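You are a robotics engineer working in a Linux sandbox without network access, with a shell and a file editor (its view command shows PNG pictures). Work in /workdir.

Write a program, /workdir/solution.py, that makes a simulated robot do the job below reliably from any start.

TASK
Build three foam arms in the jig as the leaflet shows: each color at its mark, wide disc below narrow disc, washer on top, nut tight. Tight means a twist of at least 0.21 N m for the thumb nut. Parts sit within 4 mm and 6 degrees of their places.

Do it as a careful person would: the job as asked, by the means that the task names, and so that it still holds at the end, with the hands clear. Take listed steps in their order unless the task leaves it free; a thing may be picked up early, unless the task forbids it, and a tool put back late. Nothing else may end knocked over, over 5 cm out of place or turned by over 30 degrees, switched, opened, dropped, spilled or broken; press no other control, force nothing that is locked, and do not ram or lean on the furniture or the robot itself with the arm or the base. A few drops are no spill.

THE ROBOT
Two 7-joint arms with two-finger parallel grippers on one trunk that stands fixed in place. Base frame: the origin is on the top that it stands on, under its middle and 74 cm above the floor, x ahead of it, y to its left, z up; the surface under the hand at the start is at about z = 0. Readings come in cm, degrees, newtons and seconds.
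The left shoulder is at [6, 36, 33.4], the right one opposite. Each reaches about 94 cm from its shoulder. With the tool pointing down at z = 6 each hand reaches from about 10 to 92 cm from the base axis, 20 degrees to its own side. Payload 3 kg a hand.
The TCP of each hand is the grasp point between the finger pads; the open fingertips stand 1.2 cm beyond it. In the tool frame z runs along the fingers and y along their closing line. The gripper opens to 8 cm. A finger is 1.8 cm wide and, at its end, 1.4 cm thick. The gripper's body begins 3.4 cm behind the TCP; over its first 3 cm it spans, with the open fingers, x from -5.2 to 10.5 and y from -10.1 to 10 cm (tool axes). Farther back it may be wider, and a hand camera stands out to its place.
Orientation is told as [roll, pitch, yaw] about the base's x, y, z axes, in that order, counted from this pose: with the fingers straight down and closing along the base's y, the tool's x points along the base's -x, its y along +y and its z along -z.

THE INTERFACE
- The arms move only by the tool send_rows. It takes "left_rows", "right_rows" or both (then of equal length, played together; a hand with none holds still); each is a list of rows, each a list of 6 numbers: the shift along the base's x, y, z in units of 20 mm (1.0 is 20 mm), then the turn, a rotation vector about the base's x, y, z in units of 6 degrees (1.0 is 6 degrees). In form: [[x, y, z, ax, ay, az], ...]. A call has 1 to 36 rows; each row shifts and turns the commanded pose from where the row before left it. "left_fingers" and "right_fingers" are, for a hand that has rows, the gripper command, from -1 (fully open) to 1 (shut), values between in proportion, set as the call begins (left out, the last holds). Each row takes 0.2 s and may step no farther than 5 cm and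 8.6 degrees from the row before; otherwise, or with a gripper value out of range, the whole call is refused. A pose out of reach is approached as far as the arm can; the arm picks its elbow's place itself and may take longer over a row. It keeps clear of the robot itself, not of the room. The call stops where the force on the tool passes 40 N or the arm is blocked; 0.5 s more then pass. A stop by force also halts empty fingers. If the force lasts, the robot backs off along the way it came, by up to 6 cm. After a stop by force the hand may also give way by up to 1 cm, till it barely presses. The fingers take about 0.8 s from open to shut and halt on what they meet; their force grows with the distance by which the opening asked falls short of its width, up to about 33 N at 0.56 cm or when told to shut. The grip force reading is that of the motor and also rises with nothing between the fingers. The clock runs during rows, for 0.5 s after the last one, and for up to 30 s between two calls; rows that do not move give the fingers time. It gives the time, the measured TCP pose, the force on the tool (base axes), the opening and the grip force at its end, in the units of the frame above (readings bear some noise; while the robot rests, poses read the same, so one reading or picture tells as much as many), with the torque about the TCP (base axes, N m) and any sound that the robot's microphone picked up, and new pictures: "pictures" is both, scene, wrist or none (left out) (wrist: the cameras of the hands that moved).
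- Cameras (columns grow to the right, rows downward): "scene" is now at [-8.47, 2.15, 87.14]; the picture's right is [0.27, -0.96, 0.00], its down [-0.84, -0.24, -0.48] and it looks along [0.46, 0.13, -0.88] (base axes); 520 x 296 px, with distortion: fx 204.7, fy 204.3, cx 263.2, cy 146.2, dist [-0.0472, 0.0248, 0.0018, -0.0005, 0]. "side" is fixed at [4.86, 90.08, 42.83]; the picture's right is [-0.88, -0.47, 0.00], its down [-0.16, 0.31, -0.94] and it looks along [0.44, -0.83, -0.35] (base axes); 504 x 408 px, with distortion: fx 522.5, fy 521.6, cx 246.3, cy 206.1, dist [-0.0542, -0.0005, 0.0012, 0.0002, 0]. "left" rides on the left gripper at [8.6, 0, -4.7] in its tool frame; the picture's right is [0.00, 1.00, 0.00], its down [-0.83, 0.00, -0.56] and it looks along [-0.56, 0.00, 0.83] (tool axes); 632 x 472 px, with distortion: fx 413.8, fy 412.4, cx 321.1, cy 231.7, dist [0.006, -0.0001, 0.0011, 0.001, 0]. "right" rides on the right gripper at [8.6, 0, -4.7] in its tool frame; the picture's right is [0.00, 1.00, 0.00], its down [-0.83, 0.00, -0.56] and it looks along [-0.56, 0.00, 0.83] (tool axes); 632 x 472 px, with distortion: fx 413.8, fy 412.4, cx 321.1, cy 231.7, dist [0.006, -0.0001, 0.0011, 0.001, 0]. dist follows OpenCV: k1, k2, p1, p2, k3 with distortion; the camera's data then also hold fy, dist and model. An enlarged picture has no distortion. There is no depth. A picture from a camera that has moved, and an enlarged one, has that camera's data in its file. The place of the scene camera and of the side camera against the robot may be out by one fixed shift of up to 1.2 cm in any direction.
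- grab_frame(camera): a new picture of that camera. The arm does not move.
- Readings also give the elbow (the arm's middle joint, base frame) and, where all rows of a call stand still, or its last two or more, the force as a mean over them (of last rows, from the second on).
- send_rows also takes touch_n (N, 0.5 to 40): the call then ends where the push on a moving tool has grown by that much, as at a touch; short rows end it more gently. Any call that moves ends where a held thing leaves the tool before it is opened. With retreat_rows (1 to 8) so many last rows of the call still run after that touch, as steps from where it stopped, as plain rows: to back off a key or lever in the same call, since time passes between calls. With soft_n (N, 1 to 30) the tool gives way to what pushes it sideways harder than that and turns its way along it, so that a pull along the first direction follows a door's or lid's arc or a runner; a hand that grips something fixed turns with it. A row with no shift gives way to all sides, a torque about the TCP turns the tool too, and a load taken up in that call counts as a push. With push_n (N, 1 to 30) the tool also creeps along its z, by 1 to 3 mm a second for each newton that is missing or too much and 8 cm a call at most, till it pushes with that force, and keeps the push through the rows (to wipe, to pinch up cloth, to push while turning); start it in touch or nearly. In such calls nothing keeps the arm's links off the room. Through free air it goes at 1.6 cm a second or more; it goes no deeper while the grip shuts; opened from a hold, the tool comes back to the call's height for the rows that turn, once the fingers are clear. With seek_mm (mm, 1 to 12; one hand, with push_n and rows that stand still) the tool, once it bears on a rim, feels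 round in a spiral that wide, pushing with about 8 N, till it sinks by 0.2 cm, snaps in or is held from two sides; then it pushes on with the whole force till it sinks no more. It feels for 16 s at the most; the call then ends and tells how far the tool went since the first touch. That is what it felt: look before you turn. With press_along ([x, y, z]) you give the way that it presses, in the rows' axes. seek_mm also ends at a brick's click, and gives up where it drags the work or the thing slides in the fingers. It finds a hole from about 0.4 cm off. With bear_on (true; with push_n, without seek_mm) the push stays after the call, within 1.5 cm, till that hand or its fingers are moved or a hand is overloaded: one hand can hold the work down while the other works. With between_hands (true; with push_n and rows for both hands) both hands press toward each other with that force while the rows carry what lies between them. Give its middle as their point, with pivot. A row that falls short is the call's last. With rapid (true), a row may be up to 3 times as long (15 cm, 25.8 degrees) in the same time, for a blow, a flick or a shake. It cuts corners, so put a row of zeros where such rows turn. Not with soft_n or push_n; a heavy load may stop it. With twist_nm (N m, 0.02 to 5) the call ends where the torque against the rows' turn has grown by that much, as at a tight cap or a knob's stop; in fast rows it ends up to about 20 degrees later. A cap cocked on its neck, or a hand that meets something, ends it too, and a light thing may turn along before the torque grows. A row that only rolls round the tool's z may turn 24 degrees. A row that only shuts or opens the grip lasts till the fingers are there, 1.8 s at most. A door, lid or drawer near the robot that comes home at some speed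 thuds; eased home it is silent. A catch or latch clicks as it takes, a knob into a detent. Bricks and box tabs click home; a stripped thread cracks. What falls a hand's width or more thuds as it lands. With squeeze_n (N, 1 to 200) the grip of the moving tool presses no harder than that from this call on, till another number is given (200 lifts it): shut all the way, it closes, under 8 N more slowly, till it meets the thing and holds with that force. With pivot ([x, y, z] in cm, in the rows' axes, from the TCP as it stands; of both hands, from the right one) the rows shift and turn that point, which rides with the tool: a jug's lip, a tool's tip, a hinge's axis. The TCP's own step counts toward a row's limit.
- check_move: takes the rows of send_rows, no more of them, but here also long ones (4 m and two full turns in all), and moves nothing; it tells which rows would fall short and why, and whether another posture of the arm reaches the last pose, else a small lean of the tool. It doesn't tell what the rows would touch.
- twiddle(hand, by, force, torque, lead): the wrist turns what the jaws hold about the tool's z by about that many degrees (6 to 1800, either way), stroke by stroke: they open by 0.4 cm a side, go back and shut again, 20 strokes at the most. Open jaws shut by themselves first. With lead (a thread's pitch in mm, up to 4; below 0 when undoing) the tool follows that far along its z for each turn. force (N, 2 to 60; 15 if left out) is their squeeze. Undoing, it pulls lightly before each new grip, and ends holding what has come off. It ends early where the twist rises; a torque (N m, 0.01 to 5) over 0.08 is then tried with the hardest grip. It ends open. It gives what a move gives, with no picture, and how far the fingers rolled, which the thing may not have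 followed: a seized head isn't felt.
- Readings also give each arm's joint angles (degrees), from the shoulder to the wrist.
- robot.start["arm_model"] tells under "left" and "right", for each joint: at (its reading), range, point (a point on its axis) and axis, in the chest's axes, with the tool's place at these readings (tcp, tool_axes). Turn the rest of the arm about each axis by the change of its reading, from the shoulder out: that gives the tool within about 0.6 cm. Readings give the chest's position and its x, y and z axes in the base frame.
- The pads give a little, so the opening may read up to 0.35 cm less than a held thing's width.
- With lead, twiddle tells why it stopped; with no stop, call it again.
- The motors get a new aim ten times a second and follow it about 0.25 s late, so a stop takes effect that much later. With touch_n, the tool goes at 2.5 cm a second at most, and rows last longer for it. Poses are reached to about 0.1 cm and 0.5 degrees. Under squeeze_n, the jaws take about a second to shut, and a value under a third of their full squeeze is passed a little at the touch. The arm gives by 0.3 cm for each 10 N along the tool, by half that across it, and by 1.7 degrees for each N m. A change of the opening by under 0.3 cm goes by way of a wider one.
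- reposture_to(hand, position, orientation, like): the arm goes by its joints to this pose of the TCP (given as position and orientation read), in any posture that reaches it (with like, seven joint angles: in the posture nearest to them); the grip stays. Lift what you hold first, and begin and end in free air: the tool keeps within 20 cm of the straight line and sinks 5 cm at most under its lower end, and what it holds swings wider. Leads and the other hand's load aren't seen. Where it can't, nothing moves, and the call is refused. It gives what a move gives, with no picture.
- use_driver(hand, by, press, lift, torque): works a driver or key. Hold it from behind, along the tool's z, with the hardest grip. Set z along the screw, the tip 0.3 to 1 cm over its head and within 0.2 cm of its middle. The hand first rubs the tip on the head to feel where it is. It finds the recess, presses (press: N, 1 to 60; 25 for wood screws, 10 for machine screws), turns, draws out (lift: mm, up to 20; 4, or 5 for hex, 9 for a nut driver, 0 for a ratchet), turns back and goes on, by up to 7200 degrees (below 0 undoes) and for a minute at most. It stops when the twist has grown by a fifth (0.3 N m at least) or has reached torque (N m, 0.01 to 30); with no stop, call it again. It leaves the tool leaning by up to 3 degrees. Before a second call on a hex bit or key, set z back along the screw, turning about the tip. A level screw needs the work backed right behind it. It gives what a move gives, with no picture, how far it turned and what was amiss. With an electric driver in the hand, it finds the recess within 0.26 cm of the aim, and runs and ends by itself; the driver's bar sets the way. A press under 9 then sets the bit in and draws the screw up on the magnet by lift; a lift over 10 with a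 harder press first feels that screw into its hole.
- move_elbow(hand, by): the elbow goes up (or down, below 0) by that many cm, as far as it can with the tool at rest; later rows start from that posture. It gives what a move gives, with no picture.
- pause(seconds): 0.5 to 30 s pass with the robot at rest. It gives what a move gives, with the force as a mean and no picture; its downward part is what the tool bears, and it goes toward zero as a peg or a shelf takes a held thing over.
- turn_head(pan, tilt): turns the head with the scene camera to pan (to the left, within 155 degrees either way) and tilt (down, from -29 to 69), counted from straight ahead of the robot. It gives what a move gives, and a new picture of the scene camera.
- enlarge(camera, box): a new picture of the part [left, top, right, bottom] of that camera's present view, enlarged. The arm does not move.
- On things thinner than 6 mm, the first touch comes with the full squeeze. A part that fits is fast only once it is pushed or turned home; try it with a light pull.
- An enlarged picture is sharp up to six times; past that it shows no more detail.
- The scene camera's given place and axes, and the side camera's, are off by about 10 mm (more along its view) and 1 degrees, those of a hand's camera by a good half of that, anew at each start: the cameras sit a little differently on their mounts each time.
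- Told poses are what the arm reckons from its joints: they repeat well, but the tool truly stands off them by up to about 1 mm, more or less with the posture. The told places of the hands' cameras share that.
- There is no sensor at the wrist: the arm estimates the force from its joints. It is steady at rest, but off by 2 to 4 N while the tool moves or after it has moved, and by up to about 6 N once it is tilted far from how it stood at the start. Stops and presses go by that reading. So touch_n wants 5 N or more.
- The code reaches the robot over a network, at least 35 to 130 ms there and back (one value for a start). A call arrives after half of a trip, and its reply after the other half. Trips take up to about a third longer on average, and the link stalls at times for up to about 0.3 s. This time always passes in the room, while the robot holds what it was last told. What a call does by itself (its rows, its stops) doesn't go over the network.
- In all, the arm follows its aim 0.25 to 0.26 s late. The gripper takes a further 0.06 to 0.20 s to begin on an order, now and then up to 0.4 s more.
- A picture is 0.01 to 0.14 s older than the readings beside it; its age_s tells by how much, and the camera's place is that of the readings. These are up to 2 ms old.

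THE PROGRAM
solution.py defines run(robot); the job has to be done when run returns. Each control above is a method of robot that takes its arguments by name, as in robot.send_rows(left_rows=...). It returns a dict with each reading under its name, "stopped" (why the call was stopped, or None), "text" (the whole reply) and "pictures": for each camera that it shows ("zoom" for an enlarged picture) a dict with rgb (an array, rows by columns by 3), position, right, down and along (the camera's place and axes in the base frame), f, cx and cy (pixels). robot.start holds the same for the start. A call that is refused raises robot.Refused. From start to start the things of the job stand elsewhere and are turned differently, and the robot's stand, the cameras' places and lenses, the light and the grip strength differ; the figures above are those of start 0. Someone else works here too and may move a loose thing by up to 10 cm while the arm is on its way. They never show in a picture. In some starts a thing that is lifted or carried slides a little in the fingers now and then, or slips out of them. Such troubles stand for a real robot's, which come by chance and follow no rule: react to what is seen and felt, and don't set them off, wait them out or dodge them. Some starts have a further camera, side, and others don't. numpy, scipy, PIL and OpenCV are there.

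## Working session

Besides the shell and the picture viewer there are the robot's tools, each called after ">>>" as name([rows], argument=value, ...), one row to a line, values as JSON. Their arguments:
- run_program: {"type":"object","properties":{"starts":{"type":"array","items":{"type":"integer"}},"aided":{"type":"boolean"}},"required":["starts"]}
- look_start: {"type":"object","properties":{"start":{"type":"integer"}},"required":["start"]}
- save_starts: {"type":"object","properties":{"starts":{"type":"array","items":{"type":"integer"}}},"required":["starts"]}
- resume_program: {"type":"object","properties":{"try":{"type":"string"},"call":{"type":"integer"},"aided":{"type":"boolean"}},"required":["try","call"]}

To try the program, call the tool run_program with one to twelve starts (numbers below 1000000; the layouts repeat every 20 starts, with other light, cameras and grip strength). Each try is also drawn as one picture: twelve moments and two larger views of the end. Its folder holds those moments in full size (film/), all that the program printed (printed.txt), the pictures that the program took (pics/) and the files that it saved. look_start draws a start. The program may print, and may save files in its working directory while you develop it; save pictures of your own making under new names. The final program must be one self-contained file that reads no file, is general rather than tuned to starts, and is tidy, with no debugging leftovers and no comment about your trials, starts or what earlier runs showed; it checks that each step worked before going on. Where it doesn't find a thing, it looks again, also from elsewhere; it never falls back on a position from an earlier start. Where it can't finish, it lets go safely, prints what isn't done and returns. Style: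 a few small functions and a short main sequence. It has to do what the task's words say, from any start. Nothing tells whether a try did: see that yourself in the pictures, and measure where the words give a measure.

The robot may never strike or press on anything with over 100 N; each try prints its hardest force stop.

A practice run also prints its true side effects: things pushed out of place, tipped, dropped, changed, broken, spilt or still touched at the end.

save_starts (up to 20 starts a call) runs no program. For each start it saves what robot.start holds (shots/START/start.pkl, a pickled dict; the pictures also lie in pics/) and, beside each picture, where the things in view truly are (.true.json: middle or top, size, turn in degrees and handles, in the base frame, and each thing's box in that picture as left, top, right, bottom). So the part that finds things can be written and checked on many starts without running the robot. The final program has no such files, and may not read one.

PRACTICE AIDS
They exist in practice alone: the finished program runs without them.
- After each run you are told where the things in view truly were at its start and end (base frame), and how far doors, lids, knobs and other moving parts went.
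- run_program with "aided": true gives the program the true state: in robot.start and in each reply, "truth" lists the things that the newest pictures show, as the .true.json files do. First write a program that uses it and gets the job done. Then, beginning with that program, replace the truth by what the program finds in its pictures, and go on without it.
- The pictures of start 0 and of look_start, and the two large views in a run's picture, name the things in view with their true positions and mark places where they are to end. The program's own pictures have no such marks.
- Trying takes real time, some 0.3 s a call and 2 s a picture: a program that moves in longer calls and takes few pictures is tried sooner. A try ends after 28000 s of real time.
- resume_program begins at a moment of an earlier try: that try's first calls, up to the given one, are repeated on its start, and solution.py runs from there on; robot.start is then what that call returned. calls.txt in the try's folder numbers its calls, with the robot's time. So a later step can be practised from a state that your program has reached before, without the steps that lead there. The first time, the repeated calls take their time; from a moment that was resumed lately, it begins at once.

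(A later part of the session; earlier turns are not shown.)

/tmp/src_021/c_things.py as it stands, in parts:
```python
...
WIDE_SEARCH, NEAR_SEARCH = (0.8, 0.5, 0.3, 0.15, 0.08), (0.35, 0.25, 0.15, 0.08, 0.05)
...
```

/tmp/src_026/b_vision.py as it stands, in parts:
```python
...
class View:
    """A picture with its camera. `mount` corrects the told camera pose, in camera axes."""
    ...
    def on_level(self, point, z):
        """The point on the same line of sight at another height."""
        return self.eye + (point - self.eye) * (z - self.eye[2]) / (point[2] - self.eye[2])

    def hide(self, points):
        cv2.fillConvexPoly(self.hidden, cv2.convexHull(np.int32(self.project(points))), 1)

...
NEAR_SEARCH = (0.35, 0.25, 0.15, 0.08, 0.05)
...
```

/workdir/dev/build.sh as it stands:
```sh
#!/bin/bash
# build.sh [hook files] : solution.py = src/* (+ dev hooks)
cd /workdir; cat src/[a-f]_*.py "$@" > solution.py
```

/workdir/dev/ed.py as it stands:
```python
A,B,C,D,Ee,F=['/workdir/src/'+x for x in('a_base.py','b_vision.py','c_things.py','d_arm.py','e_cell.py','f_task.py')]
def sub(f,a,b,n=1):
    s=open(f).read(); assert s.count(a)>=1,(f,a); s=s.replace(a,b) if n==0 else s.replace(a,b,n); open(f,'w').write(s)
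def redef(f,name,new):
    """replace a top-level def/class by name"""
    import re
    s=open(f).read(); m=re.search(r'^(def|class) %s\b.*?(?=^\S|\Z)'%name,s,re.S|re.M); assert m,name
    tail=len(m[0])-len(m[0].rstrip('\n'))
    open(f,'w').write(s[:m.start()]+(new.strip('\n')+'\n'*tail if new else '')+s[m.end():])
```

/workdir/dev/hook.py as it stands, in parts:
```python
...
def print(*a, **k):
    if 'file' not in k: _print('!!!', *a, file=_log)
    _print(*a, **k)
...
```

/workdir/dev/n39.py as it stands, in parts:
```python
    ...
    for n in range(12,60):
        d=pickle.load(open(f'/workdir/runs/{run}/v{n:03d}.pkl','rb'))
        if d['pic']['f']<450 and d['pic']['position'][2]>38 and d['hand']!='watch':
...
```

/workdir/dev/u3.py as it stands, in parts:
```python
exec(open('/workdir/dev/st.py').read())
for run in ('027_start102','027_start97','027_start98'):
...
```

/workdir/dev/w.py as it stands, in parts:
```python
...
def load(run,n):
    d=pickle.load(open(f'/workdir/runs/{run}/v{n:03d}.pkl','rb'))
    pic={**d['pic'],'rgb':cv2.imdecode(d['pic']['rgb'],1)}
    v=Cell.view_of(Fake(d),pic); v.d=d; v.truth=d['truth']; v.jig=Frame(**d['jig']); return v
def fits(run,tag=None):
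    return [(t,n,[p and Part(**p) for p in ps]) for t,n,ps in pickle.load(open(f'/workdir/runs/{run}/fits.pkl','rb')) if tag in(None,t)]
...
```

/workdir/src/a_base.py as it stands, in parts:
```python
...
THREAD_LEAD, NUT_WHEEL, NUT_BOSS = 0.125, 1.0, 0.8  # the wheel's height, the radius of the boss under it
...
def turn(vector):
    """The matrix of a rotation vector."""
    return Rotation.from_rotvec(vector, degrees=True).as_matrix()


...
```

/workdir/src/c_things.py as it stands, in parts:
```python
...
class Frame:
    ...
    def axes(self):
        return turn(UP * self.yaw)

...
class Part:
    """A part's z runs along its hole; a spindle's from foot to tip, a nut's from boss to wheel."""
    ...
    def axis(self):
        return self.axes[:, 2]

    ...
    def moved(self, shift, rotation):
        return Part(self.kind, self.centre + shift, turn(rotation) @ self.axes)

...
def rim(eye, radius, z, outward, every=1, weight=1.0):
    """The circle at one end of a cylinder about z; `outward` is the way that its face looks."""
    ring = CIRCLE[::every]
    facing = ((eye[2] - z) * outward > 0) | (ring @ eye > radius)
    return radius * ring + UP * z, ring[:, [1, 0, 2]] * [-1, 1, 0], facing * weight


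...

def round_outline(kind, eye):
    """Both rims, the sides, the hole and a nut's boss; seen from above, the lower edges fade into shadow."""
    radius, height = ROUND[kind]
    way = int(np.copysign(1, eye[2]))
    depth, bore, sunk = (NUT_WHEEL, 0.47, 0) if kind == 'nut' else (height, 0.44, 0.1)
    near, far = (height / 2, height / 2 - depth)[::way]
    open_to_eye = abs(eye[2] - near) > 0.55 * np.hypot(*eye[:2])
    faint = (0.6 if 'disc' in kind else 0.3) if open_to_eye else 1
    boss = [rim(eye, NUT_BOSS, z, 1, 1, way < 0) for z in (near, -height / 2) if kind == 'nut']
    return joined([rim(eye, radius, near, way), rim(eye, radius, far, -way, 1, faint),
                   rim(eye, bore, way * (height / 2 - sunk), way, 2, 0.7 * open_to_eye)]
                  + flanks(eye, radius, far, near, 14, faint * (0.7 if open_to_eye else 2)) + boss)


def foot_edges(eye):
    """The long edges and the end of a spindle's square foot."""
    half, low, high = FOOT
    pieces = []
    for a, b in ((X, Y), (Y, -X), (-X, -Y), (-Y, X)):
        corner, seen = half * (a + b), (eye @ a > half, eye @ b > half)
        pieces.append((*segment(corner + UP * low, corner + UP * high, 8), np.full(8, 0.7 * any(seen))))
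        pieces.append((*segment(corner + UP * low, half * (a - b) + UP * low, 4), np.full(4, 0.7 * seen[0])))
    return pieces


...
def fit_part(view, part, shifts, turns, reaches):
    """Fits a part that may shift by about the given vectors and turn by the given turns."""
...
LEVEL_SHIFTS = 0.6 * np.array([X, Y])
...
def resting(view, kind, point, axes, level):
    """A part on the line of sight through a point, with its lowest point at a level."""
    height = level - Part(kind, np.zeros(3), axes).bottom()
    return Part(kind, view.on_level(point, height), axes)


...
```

```bash
cd /workdir && for s in 86 92 104; do echo "== $s"; grep -hE "refit|!!!|identify.*nut.*-> nut" runs/031_start$s/log.txt | grep -B4 -A1 'refit v[0-9]* None' | sed 's/np.float64//g; s/array//g; s/  */ /g; s/ cpu.*//' | cut -c1-140; done; sed -n '/^def resting/,/^def /p;/^def fit_part/,/^def /p;/^def best_of/,/^def /p;/^def polished/,/^def /p;/^def rim/,/^def /p;/^def sightings/,/^def /p' src/c_things.py; cat dev/v.py | head -40
```

```text
== 86
 79.0 refit v56 nut [26.77 -0.85 1.9 ] tilt 0.0 sh 0.82 ERR [-0.03 -0.05 -0. ] truetilt 0 moved [ 0.01 -0.05 0. ]
 124.1 identify v70 nut [24.18 -1.89 2.4 ] -> nut [23.96 -1.92 1.9 ] tilt 0.0 sh 0.76 ERR [ 0.06 0.08 -0. ] truetilt 180
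 124.1 identify v71 nut [21.78 9.91 2.4 ] -> nut [21.51 9.96 1.9 ] tilt 0.0 sh 0.96 ERR [ 0.01 0.06 -0. ] truetilt 0
 124.1 identify v72 nut [26.98 7.11 2.4 ] -> nut [26.7 7.15 1.9 ] tilt 0.0 sh 0.97 ERR [ 0. 0.05 -0. ] truetilt 0
 134.1 refit v74 None moved None
 134.1 identify v77 nut [23.66 -2.15 2.4 ] -> nut [23.84 -2.01 1.9 ] tilt 0.0 sh 0.87 ERR [-0.06 -0.01 0. ] truetilt 180
--
 223.7 refit v118 nut [45.07 8.44 1.9 ] tilt 0.0 sh 0.82 ERR [-0.03 0.04 -0. ] truetilt 0 moved [0.01 0.02 0. ]
 269.8 identify v132 nut [24.21 -0.02 2.4 ] -> nut [24.08 0.08 1.9 ] tilt 0.0 sh 0.78 ERR [-0.02 0.08 -0. ] truetilt 180
 269.8 identify v133 nut [21.61 9.78 2.4 ] -> nut [21.39 9.93 1.9 ] tilt 0.0 sh 0.95 ERR [-0.11 0.03 -0. ] truetilt 0
 269.8 identify v134 nut [26.81 6.98 2.4 ] -> nut [26.6 7.11 1.9 ] tilt 0.0 sh 0.97 ERR [-0.1 0.01 -0. ] truetilt 0
 278.2 refit v135 None moved None
 278.2 identify v137 nut [23.84 0.24 2.4 ] -> nut [24. 0.02 1.9 ] tilt 0.0 sh 0.90 ERR [-0.1 0.02 0. ] truetilt 180
== 92
 75.0 refit v57 nut [25.08 4.54 1.9 ] tilt 0.0 sh 0.82 ERR [-0.02 0.04 -0. ] truetilt 0 moved [0.04 0.03 0. ]
 131.7 identify v65 nut [ 23.93 -19.02 2.4 ] -> nut [ 23.93 -19.08 1.9 ] tilt 0.0 sh 0.98 ERR [-0.07 0.02 -0. ] truetilt 0
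 131.7 identify v66 nut [21.93 3.98 2.4 ] -> nut [21.88 3.95 1.9 ] tilt 0.0 sh 0.81 ERR [-0.02 -0.05 -0. ] truetilt 180
 131.7 identify v67 nut [26.93 -5.82 2.4 ] -> nut [26.92 -5.75 1.9 ] tilt 0.0 sh 1.00 ERR [-0.08 0.05 -0. ] truetilt 0
 138.1 refit v70 None moved None
 138.1 identify v73 nut [21.81 3.65 2.4 ] -> nut [21.85 3.96 1.9 ] tilt 0.0 sh 0.87 ERR [-0.05 -0.04 0. ] truetilt 180
--
 187.4 identify v88 nut [ 24.14 -19.1 2.4 ] -> nut [ 23.96 -19.12 1.9 ] tilt 0.0 sh 0.96 ERR [-0.04 -0.02 -0. ] truetilt 0
 187.4 identify v89 nut [ 22.74 -10.1 2.4 ] -> nut [ 22.7 -10.01 1.9 ] tilt 0.0 sh 0.77 ERR [ 0. -0.01 -0. ] truetilt 180
 187.4 identify v90 nut [27.14 -5.9 2.4 ] -> nut [26.91 -5.84 1.9 ] tilt 0.0 sh 0.98 ERR [-0.09 -0.04 -0. ] truetilt 0
 195.2 refit v92 nut [ 22.33 -10.15 1.9 ] tilt 0.0 sh 0.55 ERR [-0.37 -0.15 -0. ] truetilt 180 moved [-0.38 -0.14 0. ]
 196.5 refit v93 None moved None
 196.5 identify v95 nut [ 22.4 -10.16 2.4 ] -> nut [ 22.66 -10.06 1.9 ] tilt 0.0 sh 0.92 ERR [-0.04 -0.06 0. ] truetilt 180
--
 243.7 identify v111 nut [ 24.12 -18.93 2.4 ] -> nut [ 23.93 -19.08 1.9 ] tilt 0.0 sh 0.97 ERR [-0.07 0.02 -0. ] truetilt 0
 243.7 identify v112 nut [ 24.92 -11.93 2.4 ] -> nut [ 24.82 -11.94 1.9 ] tilt 0.0 sh 0.83 ERR [-0.08 0.06 -0. ] truetilt 180
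 243.7 identify v113 nut [27.12 -5.73 2.4 ] -> nut [26.91 -5.79 1.9 ] tilt 0.0 sh 0.98 ERR [-0.09 0.01 -0. ] truetilt 0
 257.6 refit v116 nut [ 24.55 -12.03 1.9 ] tilt 0.0 sh 0.58 ERR [-0.35 -0.03 -0. ] truetilt 180 moved [-0.27 -0.09 0. ]
 258.9 refit v117 None moved None
 258.9 identify v118 nut [ 24.54 -11.96 2.4 ] -> nut [ 24.89 -12.05 1.9 ] tilt 0.0 sh 0.93 ERR [-0.01 -0.05 0. ] truetilt 180
--
 268.6 refit v122 nut [ 24.85 -12.06 1.9 ] tilt 0.0 sh 0.96 ERR [-0.05 -0.06 0. ] truetilt 180 moved [ 0. -0. 0.]
 332.0 identify v133 nut [23.69 1.92 2.4 ] -> nut [23.72 1.98 1.9 ] tilt 0.0 sh 0.78 ERR [-0.08 -0.02 -0. ] truetilt 180
 332.0 identify v134 nut [ 24.09 -19.08 2.4 ] -> nut [ 23.94 -19.1 1.9 ] tilt 0.0 sh 0.99 ERR [-0.06 -0. -0. ] truetilt 0
 332.0 identify v135 nut [27.09 -5.88 2.4 ] -> nut [26.93 -5.8 1.9 ] tilt 0.0 sh 1.00 ERR [-0.07 0. -0. ] truetilt 0
 339.5 refit v138 None moved None
 339.5 identify v139 nut [23.33 1.86 2.4 ] -> nut [23.79 1.98 1.9 ] tilt 0.0 sh 0.93 ERR [-0.01 -0.02 0. ] truetilt 180
== 104
 326.8 refit v127 nut [41.09 7.13 1.9 ] tilt 0.0 sh 0.96 ERR [-0.01 0.03 -0. ] truetilt 180 moved [-0.03 0. 0. ]
 367.1 identify v138 nut [19.07 7.36 2.4 ] -> nut [19.01 7.52 1.9 ] tilt 0.0 sh 0.98 ERR [ 0.01 0.02 -0. ] truetilt 0
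 367.1 identify v139 nut [19.07 -0.04 2.4 ] -> nut [19.01 0.02 1.9 ] tilt 0.0 sh 0.93 ERR [ 0.01 0.02 -0. ] truetilt 0
 367.1 identify v140 nut [24.07 5.16 2.4 ] -> nut [24.01 5.15 2.7 ] tilt 0.0 sh 0.90 ERR [ 0.01 -0.05 0.8 ] truetilt 180
 385.0 refit v144 None moved None
 385.0 identify v145 nut [18.84 7.56 2.4 ] -> nut [18.98 7.57 1.9 ] tilt 0.0 sh 0.88 ERR [-0.02 0.07 0. ] truetilt 0
def rim(eye, radius, z, outward, every=1, weight=1.0):
    """The circle at one end of a cylinder about z; `outward` is the way that its face looks."""
    ring = CIRCLE[::every]
    facing = ((eye[2] - z) * outward > 0) | (ring @ eye > radius)
    return radius * ring + UP * z, ring[:, [1, 0, 2]] * [-1, 1, 0], facing * weight


def flanks(eye, radius, low, high, count, weight=1.0):
def fit_part(view, part, shifts, turns, reaches):
    """Fits a part that may shift by about the given vectors and turn by the given turns."""
    shifts, turns = np.reshape(shifts, (-1, 3)), np.reshape(turns, (-1, 3))

    def posed(values):
        return part.moved(values[:len(shifts)] @ shifts, values[len(shifts):] @ turns)

    count = len(shifts) + len(turns)
    values, shares = fit([view], lambda values, _: outline_of(posed(values), view),
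                         np.zeros(count), np.ones(count), reaches)
    fitted = posed(values)
    fitted.share = shares[0]
    return fitted


def best_of(parts):
def best_of(parts):
    return max(parts, key=lambda part: part.share)


def polished(view, part, shift, tilt):
def polished(view, part, shift, tilt):
    """A doubtful fit, or the best of those begun at random around it."""
    random = np.random.default_rng(0)
    for _ in range(16):
        if not 0.35 < part.share < 0.88 or not has_colour(view, part):
            break
        shifts, turns = shift * np.eye(3), tilt * part.axes.T[:2]
        trial = part.moved(random.normal(size=3) @ shifts, random.normal(size=2) @ turns)
        part = best_of([part, fit_part(view, trial, shifts, turns, WIDE_SEARCH[1:])])
    return part


# ---------------------------------------------------------------- finding loose parts

PLAN_STEP, PLAN_LEVEL = 0.2, 2.4
LEVEL_SHIFTS = 0.6 * np.array([X, Y])


def hue_of(kind):
def resting(view, kind, point, axes, level):
    """A part on the line of sight through a point, with its lowest point at a level."""
    height = level - Part(kind, np.zeros(3), axes).bottom()
    return Part(kind, view.on_level(point, height), axes)


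def has_colour(view, part):
def sightings(view, is_free):
    """Guesses at what lies in a picture: a kind, a point and, for a spindle, its direction."""
    points, rgb = ground_plan(view, view.on_level(view.eye + view.axes[:, 2], PLAN_LEVEL), 28, 36, PLAN_STEP)
    usable = view.shows(view.project(points)) & is_free(points)
    points = points.reshape(-1, 3)

    def like(kind):
        return cv2.GaussianBlur(likeness(view, rgb, kind), (0, 0), 0.8)

    for kind in [f'wide {colour} disc' for colour in COLOURS]:
        yield from ((kind, points[at], None) for at in blobs(like(kind), usable, ROUND[kind][0]))
    yield from (('spindle', points[at], way) for at, way in bars(like('spindle'), usable))
    for kind in ('washer', 'nut'):
        yield from ((kind, points[at], None) for at in blobs(like(kind), usable, ROUND[kind][0]))


def identify(view, jig, kind, point, way):
from data import *
import time,sys,glob
exec(''.join(open(f).read() for f in sorted(glob.glob('/workdir/src/[a-c]_*.py'))))
np.set_printoptions(precision=2,suppress=True,linewidth=220)
def hide(view,pose,width=8):
    p,R=pose
    for s in(-1,1):
        pts=np.array([[x,s*(width/2+y),z] for z,t in((1.4,1.7),(-3.4,4.0)) for x in(-1.2,1.2) for y in(-.2,t)])
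        cv2.fillConvexPoly(view.hidden,cv2.convexHull(np.int32(view.project(pts@R.T+p))),1)
def mk(x,cal=None):
    mount,cast=cal[x['hand']] if cal else (np.zeros(6),np.zeros(2))
    v=View(x['pic'],mount,cast); hide(v,x['pose']); return v
def calibrate(m,pick=None):
    cal={}
    for h in('right','left'):
        X_=[x for x in m['meta'] if x['hand']==h and (x['tag']=='cal' or x['name']=='p01')]
        if pick: X_=[X_[i] for i in pick]
        V=[mk(x) for x in X_]
        jig=Frame(np.array([m['jig'][0]+1,m['jig'][1],0.]),0)
        jig,mount,sh=fit_jig(V,jig,np.zeros(6),.6,[1,1,.7,.7,.4,.4,.2,.2,.1,.1,.05])
        cal[h]=mount,colour_cast(V[0],jig); cal[h+'jig']=jig,sh
    return cal
def cals():
    try: return pickle.load(open('/tmp/cals.pkl','rb'))
    except Exception:
        C={s:calibrate(load(s)) for s in S}; pickle.dump(C,open('/tmp/cals.pkl','wb')); return C
def draw(view,parts,k=1):
    im=cv2.resize(np.uint8(np.clip(view.rgb[...,::-1]*1.3,0,255)),None,fx=k,fy=k,interpolation=cv2.INTER_CUBIC)
    for p in parts:
        P,_,f=outline_of(p,view)
        for q in (view.project(P[f>0])+.5)*k-.5: cv2.circle(im,tuple(int(a) for a in np.round(q)),0 if k<2 else 1,(0,255,255),-1)
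    return im
def kind_of(t): return 'spindle' if 'spindle' in t['name'] else t['name'].replace('foam ','').replace('thick ','').replace('thumb ','')
```

```bash
cd /workdir && python3 - <<'EOF'
import pickle,numpy as np
for s,vs in ((86,(70,77,132,137)),(92,(66,73,89,95,112,118,133,139)),(104,(140,))):
    for tag,n,parts in pickle.load(open(f'runs/031_start{s}/fits.pkl','rb')):
        if n in vs and parts[0]: print(s,tag,n,'up' if parts[0]['axes'][2,2]>0 else 'flipped',round(parts[0]['share'],2))
EOF
cat > /tmp/show.py <<'EOF'
import pickle,cv2,numpy as np
ims=[]
for s,n in ((86,70),(86,77),(92,66),(92,89),(92,112),(86,71)):
    d=pickle.load(open(f'/workdir/runs/031_start{s}/v{n:03d}.pkl','rb')); im=cv2.imdecode(d['pic']['rgb'],1)[...,::-1]
    ims.append(cv2.resize(np.uint8(np.clip(im*1.5,0,255)),(420,314)))
cv2.imwrite('/tmp/m.png',np.vstack([np.hstack(ims[:3]),np.hstack(ims[3:])]))
EOF
python3 /tmp/show.py
```

```text
86 identify 70 up 0.76
86 identify 77 flipped 0.87
86 identify 132 up 0.78
86 identify 137 flipped 0.9
92 identify 66 up 0.81
92 identify 73 flipped 0.87
92 identify 89 up 0.77
92 identify 95 flipped 0.92
92 identify 112 up 0.83
92 identify 118 flipped 0.93
92 identify 133 up 0.78
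92 identify 139 flipped 0.93
104 identify 140 flipped 0.9
```

View /tmp/m.png

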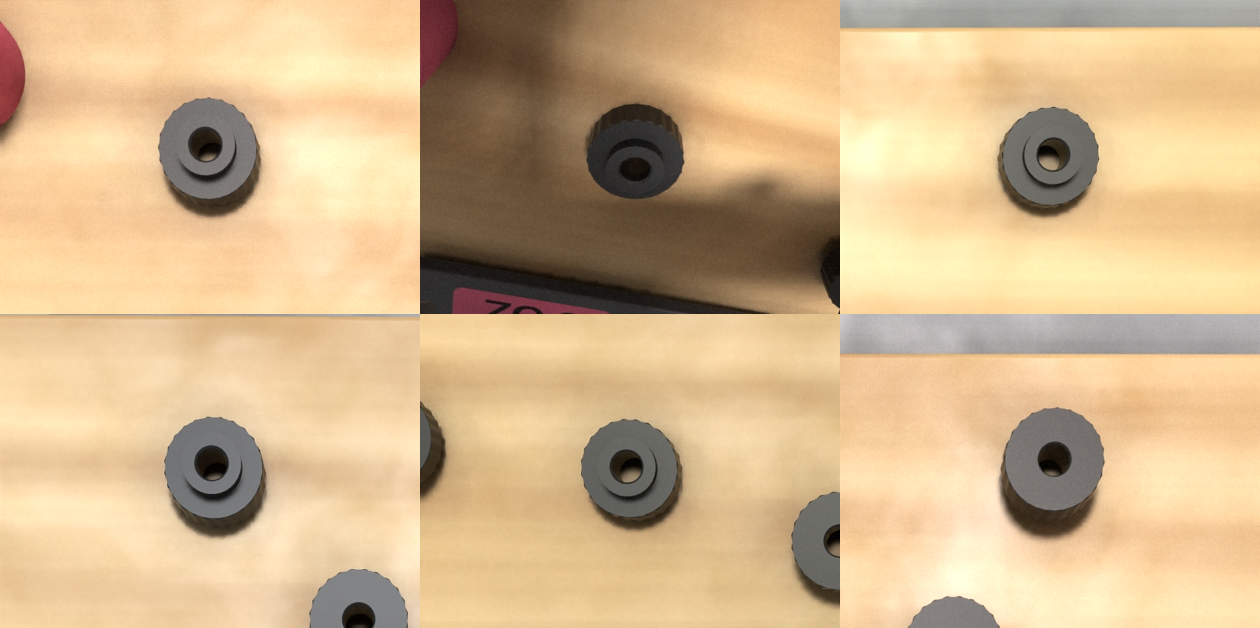

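```bash
cd /workdir && cat > dev/u4.py <<'EOF'
import sys,glob,pickle
exec(''.join(open(f).read() for f in sorted(glob.glob('/workdir/src/[a-c]_*.py'))))
np.set_printoptions(precision=2,suppress=True,linewidth=220)
cases=[]
for run in sorted(glob.glob('/workdir/runs/031_*')+glob.glob('/workdir/runs/029_*')):
    for tag,n,parts in pickle.load(open(run+'/fits.pkl','rb')):
        if tag=='identify' and parts[0] and parts[0]['kind']=='nut':
            d=pickle.load(open(f'{run}/v{n:03d}.pkl','rb')); c=parts[0]['centre']
            T=[t for t in d['truth'] if 'nut' in t['name'] and np.linalg.norm(c-t['centre'])<1.2]
            if T and T[0]['tilt'] in (0,180):
                d['pic']['rgb']=cv2.imdecode(d['pic']['rgb'],1); cases.append((run[-12:],n,d,T[0],c))
fl=[c for c in cases if c[3]['tilt']==180]; up=[c for c in cases if c[3]['tilt']==0][::4]
print(len(fl),len(up))
src=open('/workdir/src/c_things.py').read(); a=src.index('def round_outline'); code=src[a:src.index('def foot_edges')]
old="boss = [rim(eye, NUT_BOSS, z, 1, 1, way < 0) for z in (near, -height / 2) if kind == 'nut']"
for name,new in (('now',old),
   ('half',"boss = [rim(eye, NUT_BOSS, z, 1, 1, 0.4*(way < 0)) for z in (near, -height / 2) if kind == 'nut']"),
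   ('near side',"boss = [rim(eye, NUT_BOSS, z, -w, 1, way < 0) for z,w in ((near,way), (-height / 2,way)) if kind == 'nut']"),
   ('near side .6',"boss = [rim(eye, NUT_BOSS, z, -w, 1, .6*(way < 0)) for z,w in ((near,way), (-height / 2,way)) if kind == 'nut']"),
   ):
    exec(code.replace(old,new))
    for lab,S in (('flipped',fl),('up',up)):
        R=[]
        for run,n,d,t,c in S:
            v=View(d['pic'],d['mount'],d['cast']); p=v.on_level(c,2.4); lev=t['centre'][2]-.7
            R.append([fit_part(v,resting(v,'nut',p,turn(X*f),lev),LEVEL_SHIFTS,[],WIDE_SEARCH).share for f in (0,180)])
        R=np.array(R); m=(R[:,1]-R[:,0])*(1 if lab=='flipped' else -1)
        print(name,lab,'wrong',(m<0).sum(),'margins',np.sort(m)[:8],'true share min',np.sort(R[:,int(lab=='flipped')])[:4])
EOF
OMP_NUM_THREADS=1 python3 -u dev/u4.py
```

```text
42 19
now flipped wrong 9 margins [-0.08 -0.07 -0.05 -0.04 -0.03 -0.03 -0.02 -0.01] true share min [0.71 0.73 0.73 0.74]
now up wrong 0 margins [0.35 0.38 0.39 0.4  0.4  0.43 0.43 0.43] true share min [0.91 0.92 0.92 0.92]
half flipped wrong 0 margins [0.01 0.03 0.03 0.04 0.05 0.05 0.05 0.06] true share min [0.83 0.84 0.84 0.84]
half up wrong 0 margins [0.24 0.24 0.26 0.28 0.28 0.28 0.29 0.29] true share min [0.91 0.92 0.92 0.92]
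near side flipped wrong 9 margins [-0.08 -0.07 -0.05 -0.04 -0.03 -0.03 -0.02 -0.01] true share min [0.71 0.73 0.73 0.74]
near side up wrong 0 margins [0.35 0.38 0.39 0.4  0.4  0.43 0.43 0.43] true share min [0.91 0.92 0.92 0.92]
near side .6 flipped wrong 1 margins [-0.01  0.01  0.01  0.01  0.01  0.02  0.02  0.03] true share min [0.78 0.79 0.79 0.81]
near side .6 up wrong 0 margins [0.28 0.31 0.31 0.32 0.32 0.33 0.34 0.35] true share min [0.91 0.92 0.92 0.92]
```

```bash
cd /workdir && cat >> dev/u4.py <<'EOF'
print('held')
H=[]
for run in sorted(glob.glob('/workdir/runs/031_*')):
    for tag,n,parts in pickle.load(open(run+'/fits.pkl','rb')):
        if tag=='held' and parts[0]['kind']=='nut':
            d=pickle.load(open(f'{run}/v{n:03d}.pkl','rb')); d['pic']['rgb']=cv2.imdecode(d['pic']['rgb'],1); p=Part('nut',parts[0]['centre'],parts[0]['axes'])
            T=[t for t in d['truth'] if 'nut' in t['name'] and np.linalg.norm(p.centre-t['centre'])<1.2]
            if T and abs(T[0]['tilt']-90)>60 and (T[0]['tilt']>90)==(p.axis[2]<0): H.append((d,p,T[0]['tilt']>90))
for w in (1,.4,.3):
    exec(code.replace(old,old.replace('way < 0','%s*(way < 0)'%w)))
    R={True:[],False:[]}
    for d,p,f in H:
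        v=View(d['pic'],d['mount'],d['cast']); place,axes=d['pose']; x,y,z=axes.T
        fg=np.array([(a,d['width']/2+b,c) for a in(-1.2,1.2) for b,c in((-.2,1.4),(1.7,1.4),(-.2,-3.4),(4,-3.4))])
        for s in(-1,1): v.hide(place+fg*[1,s,1]@axes.T)
        ft=lambda g,k:fit_part(v,g,[k*.15*x,.1*y,k*.15*z],[k*2*y,.5*x,.5*z],NEAR_SEARCH[2-k:]).share
        R[f].append((ft(p,1),max(ft(p.moved(b*z,180*y),2) for b in(0,.5))))
    for f in R:
        r=np.array(R[f]); print(w,'flipped' if f else 'up',len(r),'true min',np.sort(r[:,0])[:3],'margin',np.sort(r[:,0]-r[:,1])[:5])
EOF
sed -i "s/for name,new in (('now',old),/for name,new in (('0.3',old.replace('way < 0','.3*(way < 0)')),) or (('now',old),/" dev/u4.py; OMP_NUM_THREADS=1 python3 -u dev/u4.py
```

```text
42 19
0.3 flipped wrong 0 margins [0.01 0.04 0.04 0.05 0.05 0.05 0.05 0.05] true share min [0.84 0.84 0.84 0.84]
0.3 up wrong 0 margins [0.21 0.21 0.23 0.24 0.25 0.26 0.26 0.26] true share min [0.91 0.92 0.92 0.92]
held
1 flipped 16 true min [0.72 0.73 0.74] margin [-0.14 -0.05 -0.02 -0.01 -0.01]
1 up 51 true min [0.47 0.69 0.7 ] margin [-0.02  0.31  0.33  0.36  0.38]
0.4 flipped 16 true min [0.75 0.75 0.77] margin [-0.1  -0.02 -0.01 -0.   -0.  ]
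0.4 up 51 true min [0.47 0.69 0.7 ] margin [0.04 0.3  0.31 0.33 0.35]
0.3 flipped 16 true min [0.76 0.76 0.78] margin [-0.09 -0.01 -0.01 -0.    0.  ]
0.3 up 51 true min [0.47 0.69 0.7 ] margin [0.03 0.29 0.31 0.33 0.33]
```

```bash
cd /workdir && python3 - <<'EOF'
import sys; sys.path.insert(0,'/workdir/dev')
from ed import *
sub(C, "boss = [rim(eye, NUT_BOSS, z, 1, 1, way < 0) for z in (near, -height / 2) if kind == 'nut']",
       "boss = [rim(eye, NUT_BOSS, z, 1, 1, 0.4 * (way < 0)) for z in (near, -height / 2) if kind == 'nut']")
EOF
bash dev/build.sh; awk 'length>110' solution.py | wc -l; python3 -m pyflakes solution.py 2>/dev/null; python3 -c "compile(open('solution.py').read(),'s','exec')"; cp solution.py keep/solution_032.py; rm -rf /tmp/src_032; cp -r src /tmp/src_032
diff <(cat keep/solution_026.py) solution.py | grep -c '^[<>]'
```

```text
0
165
```

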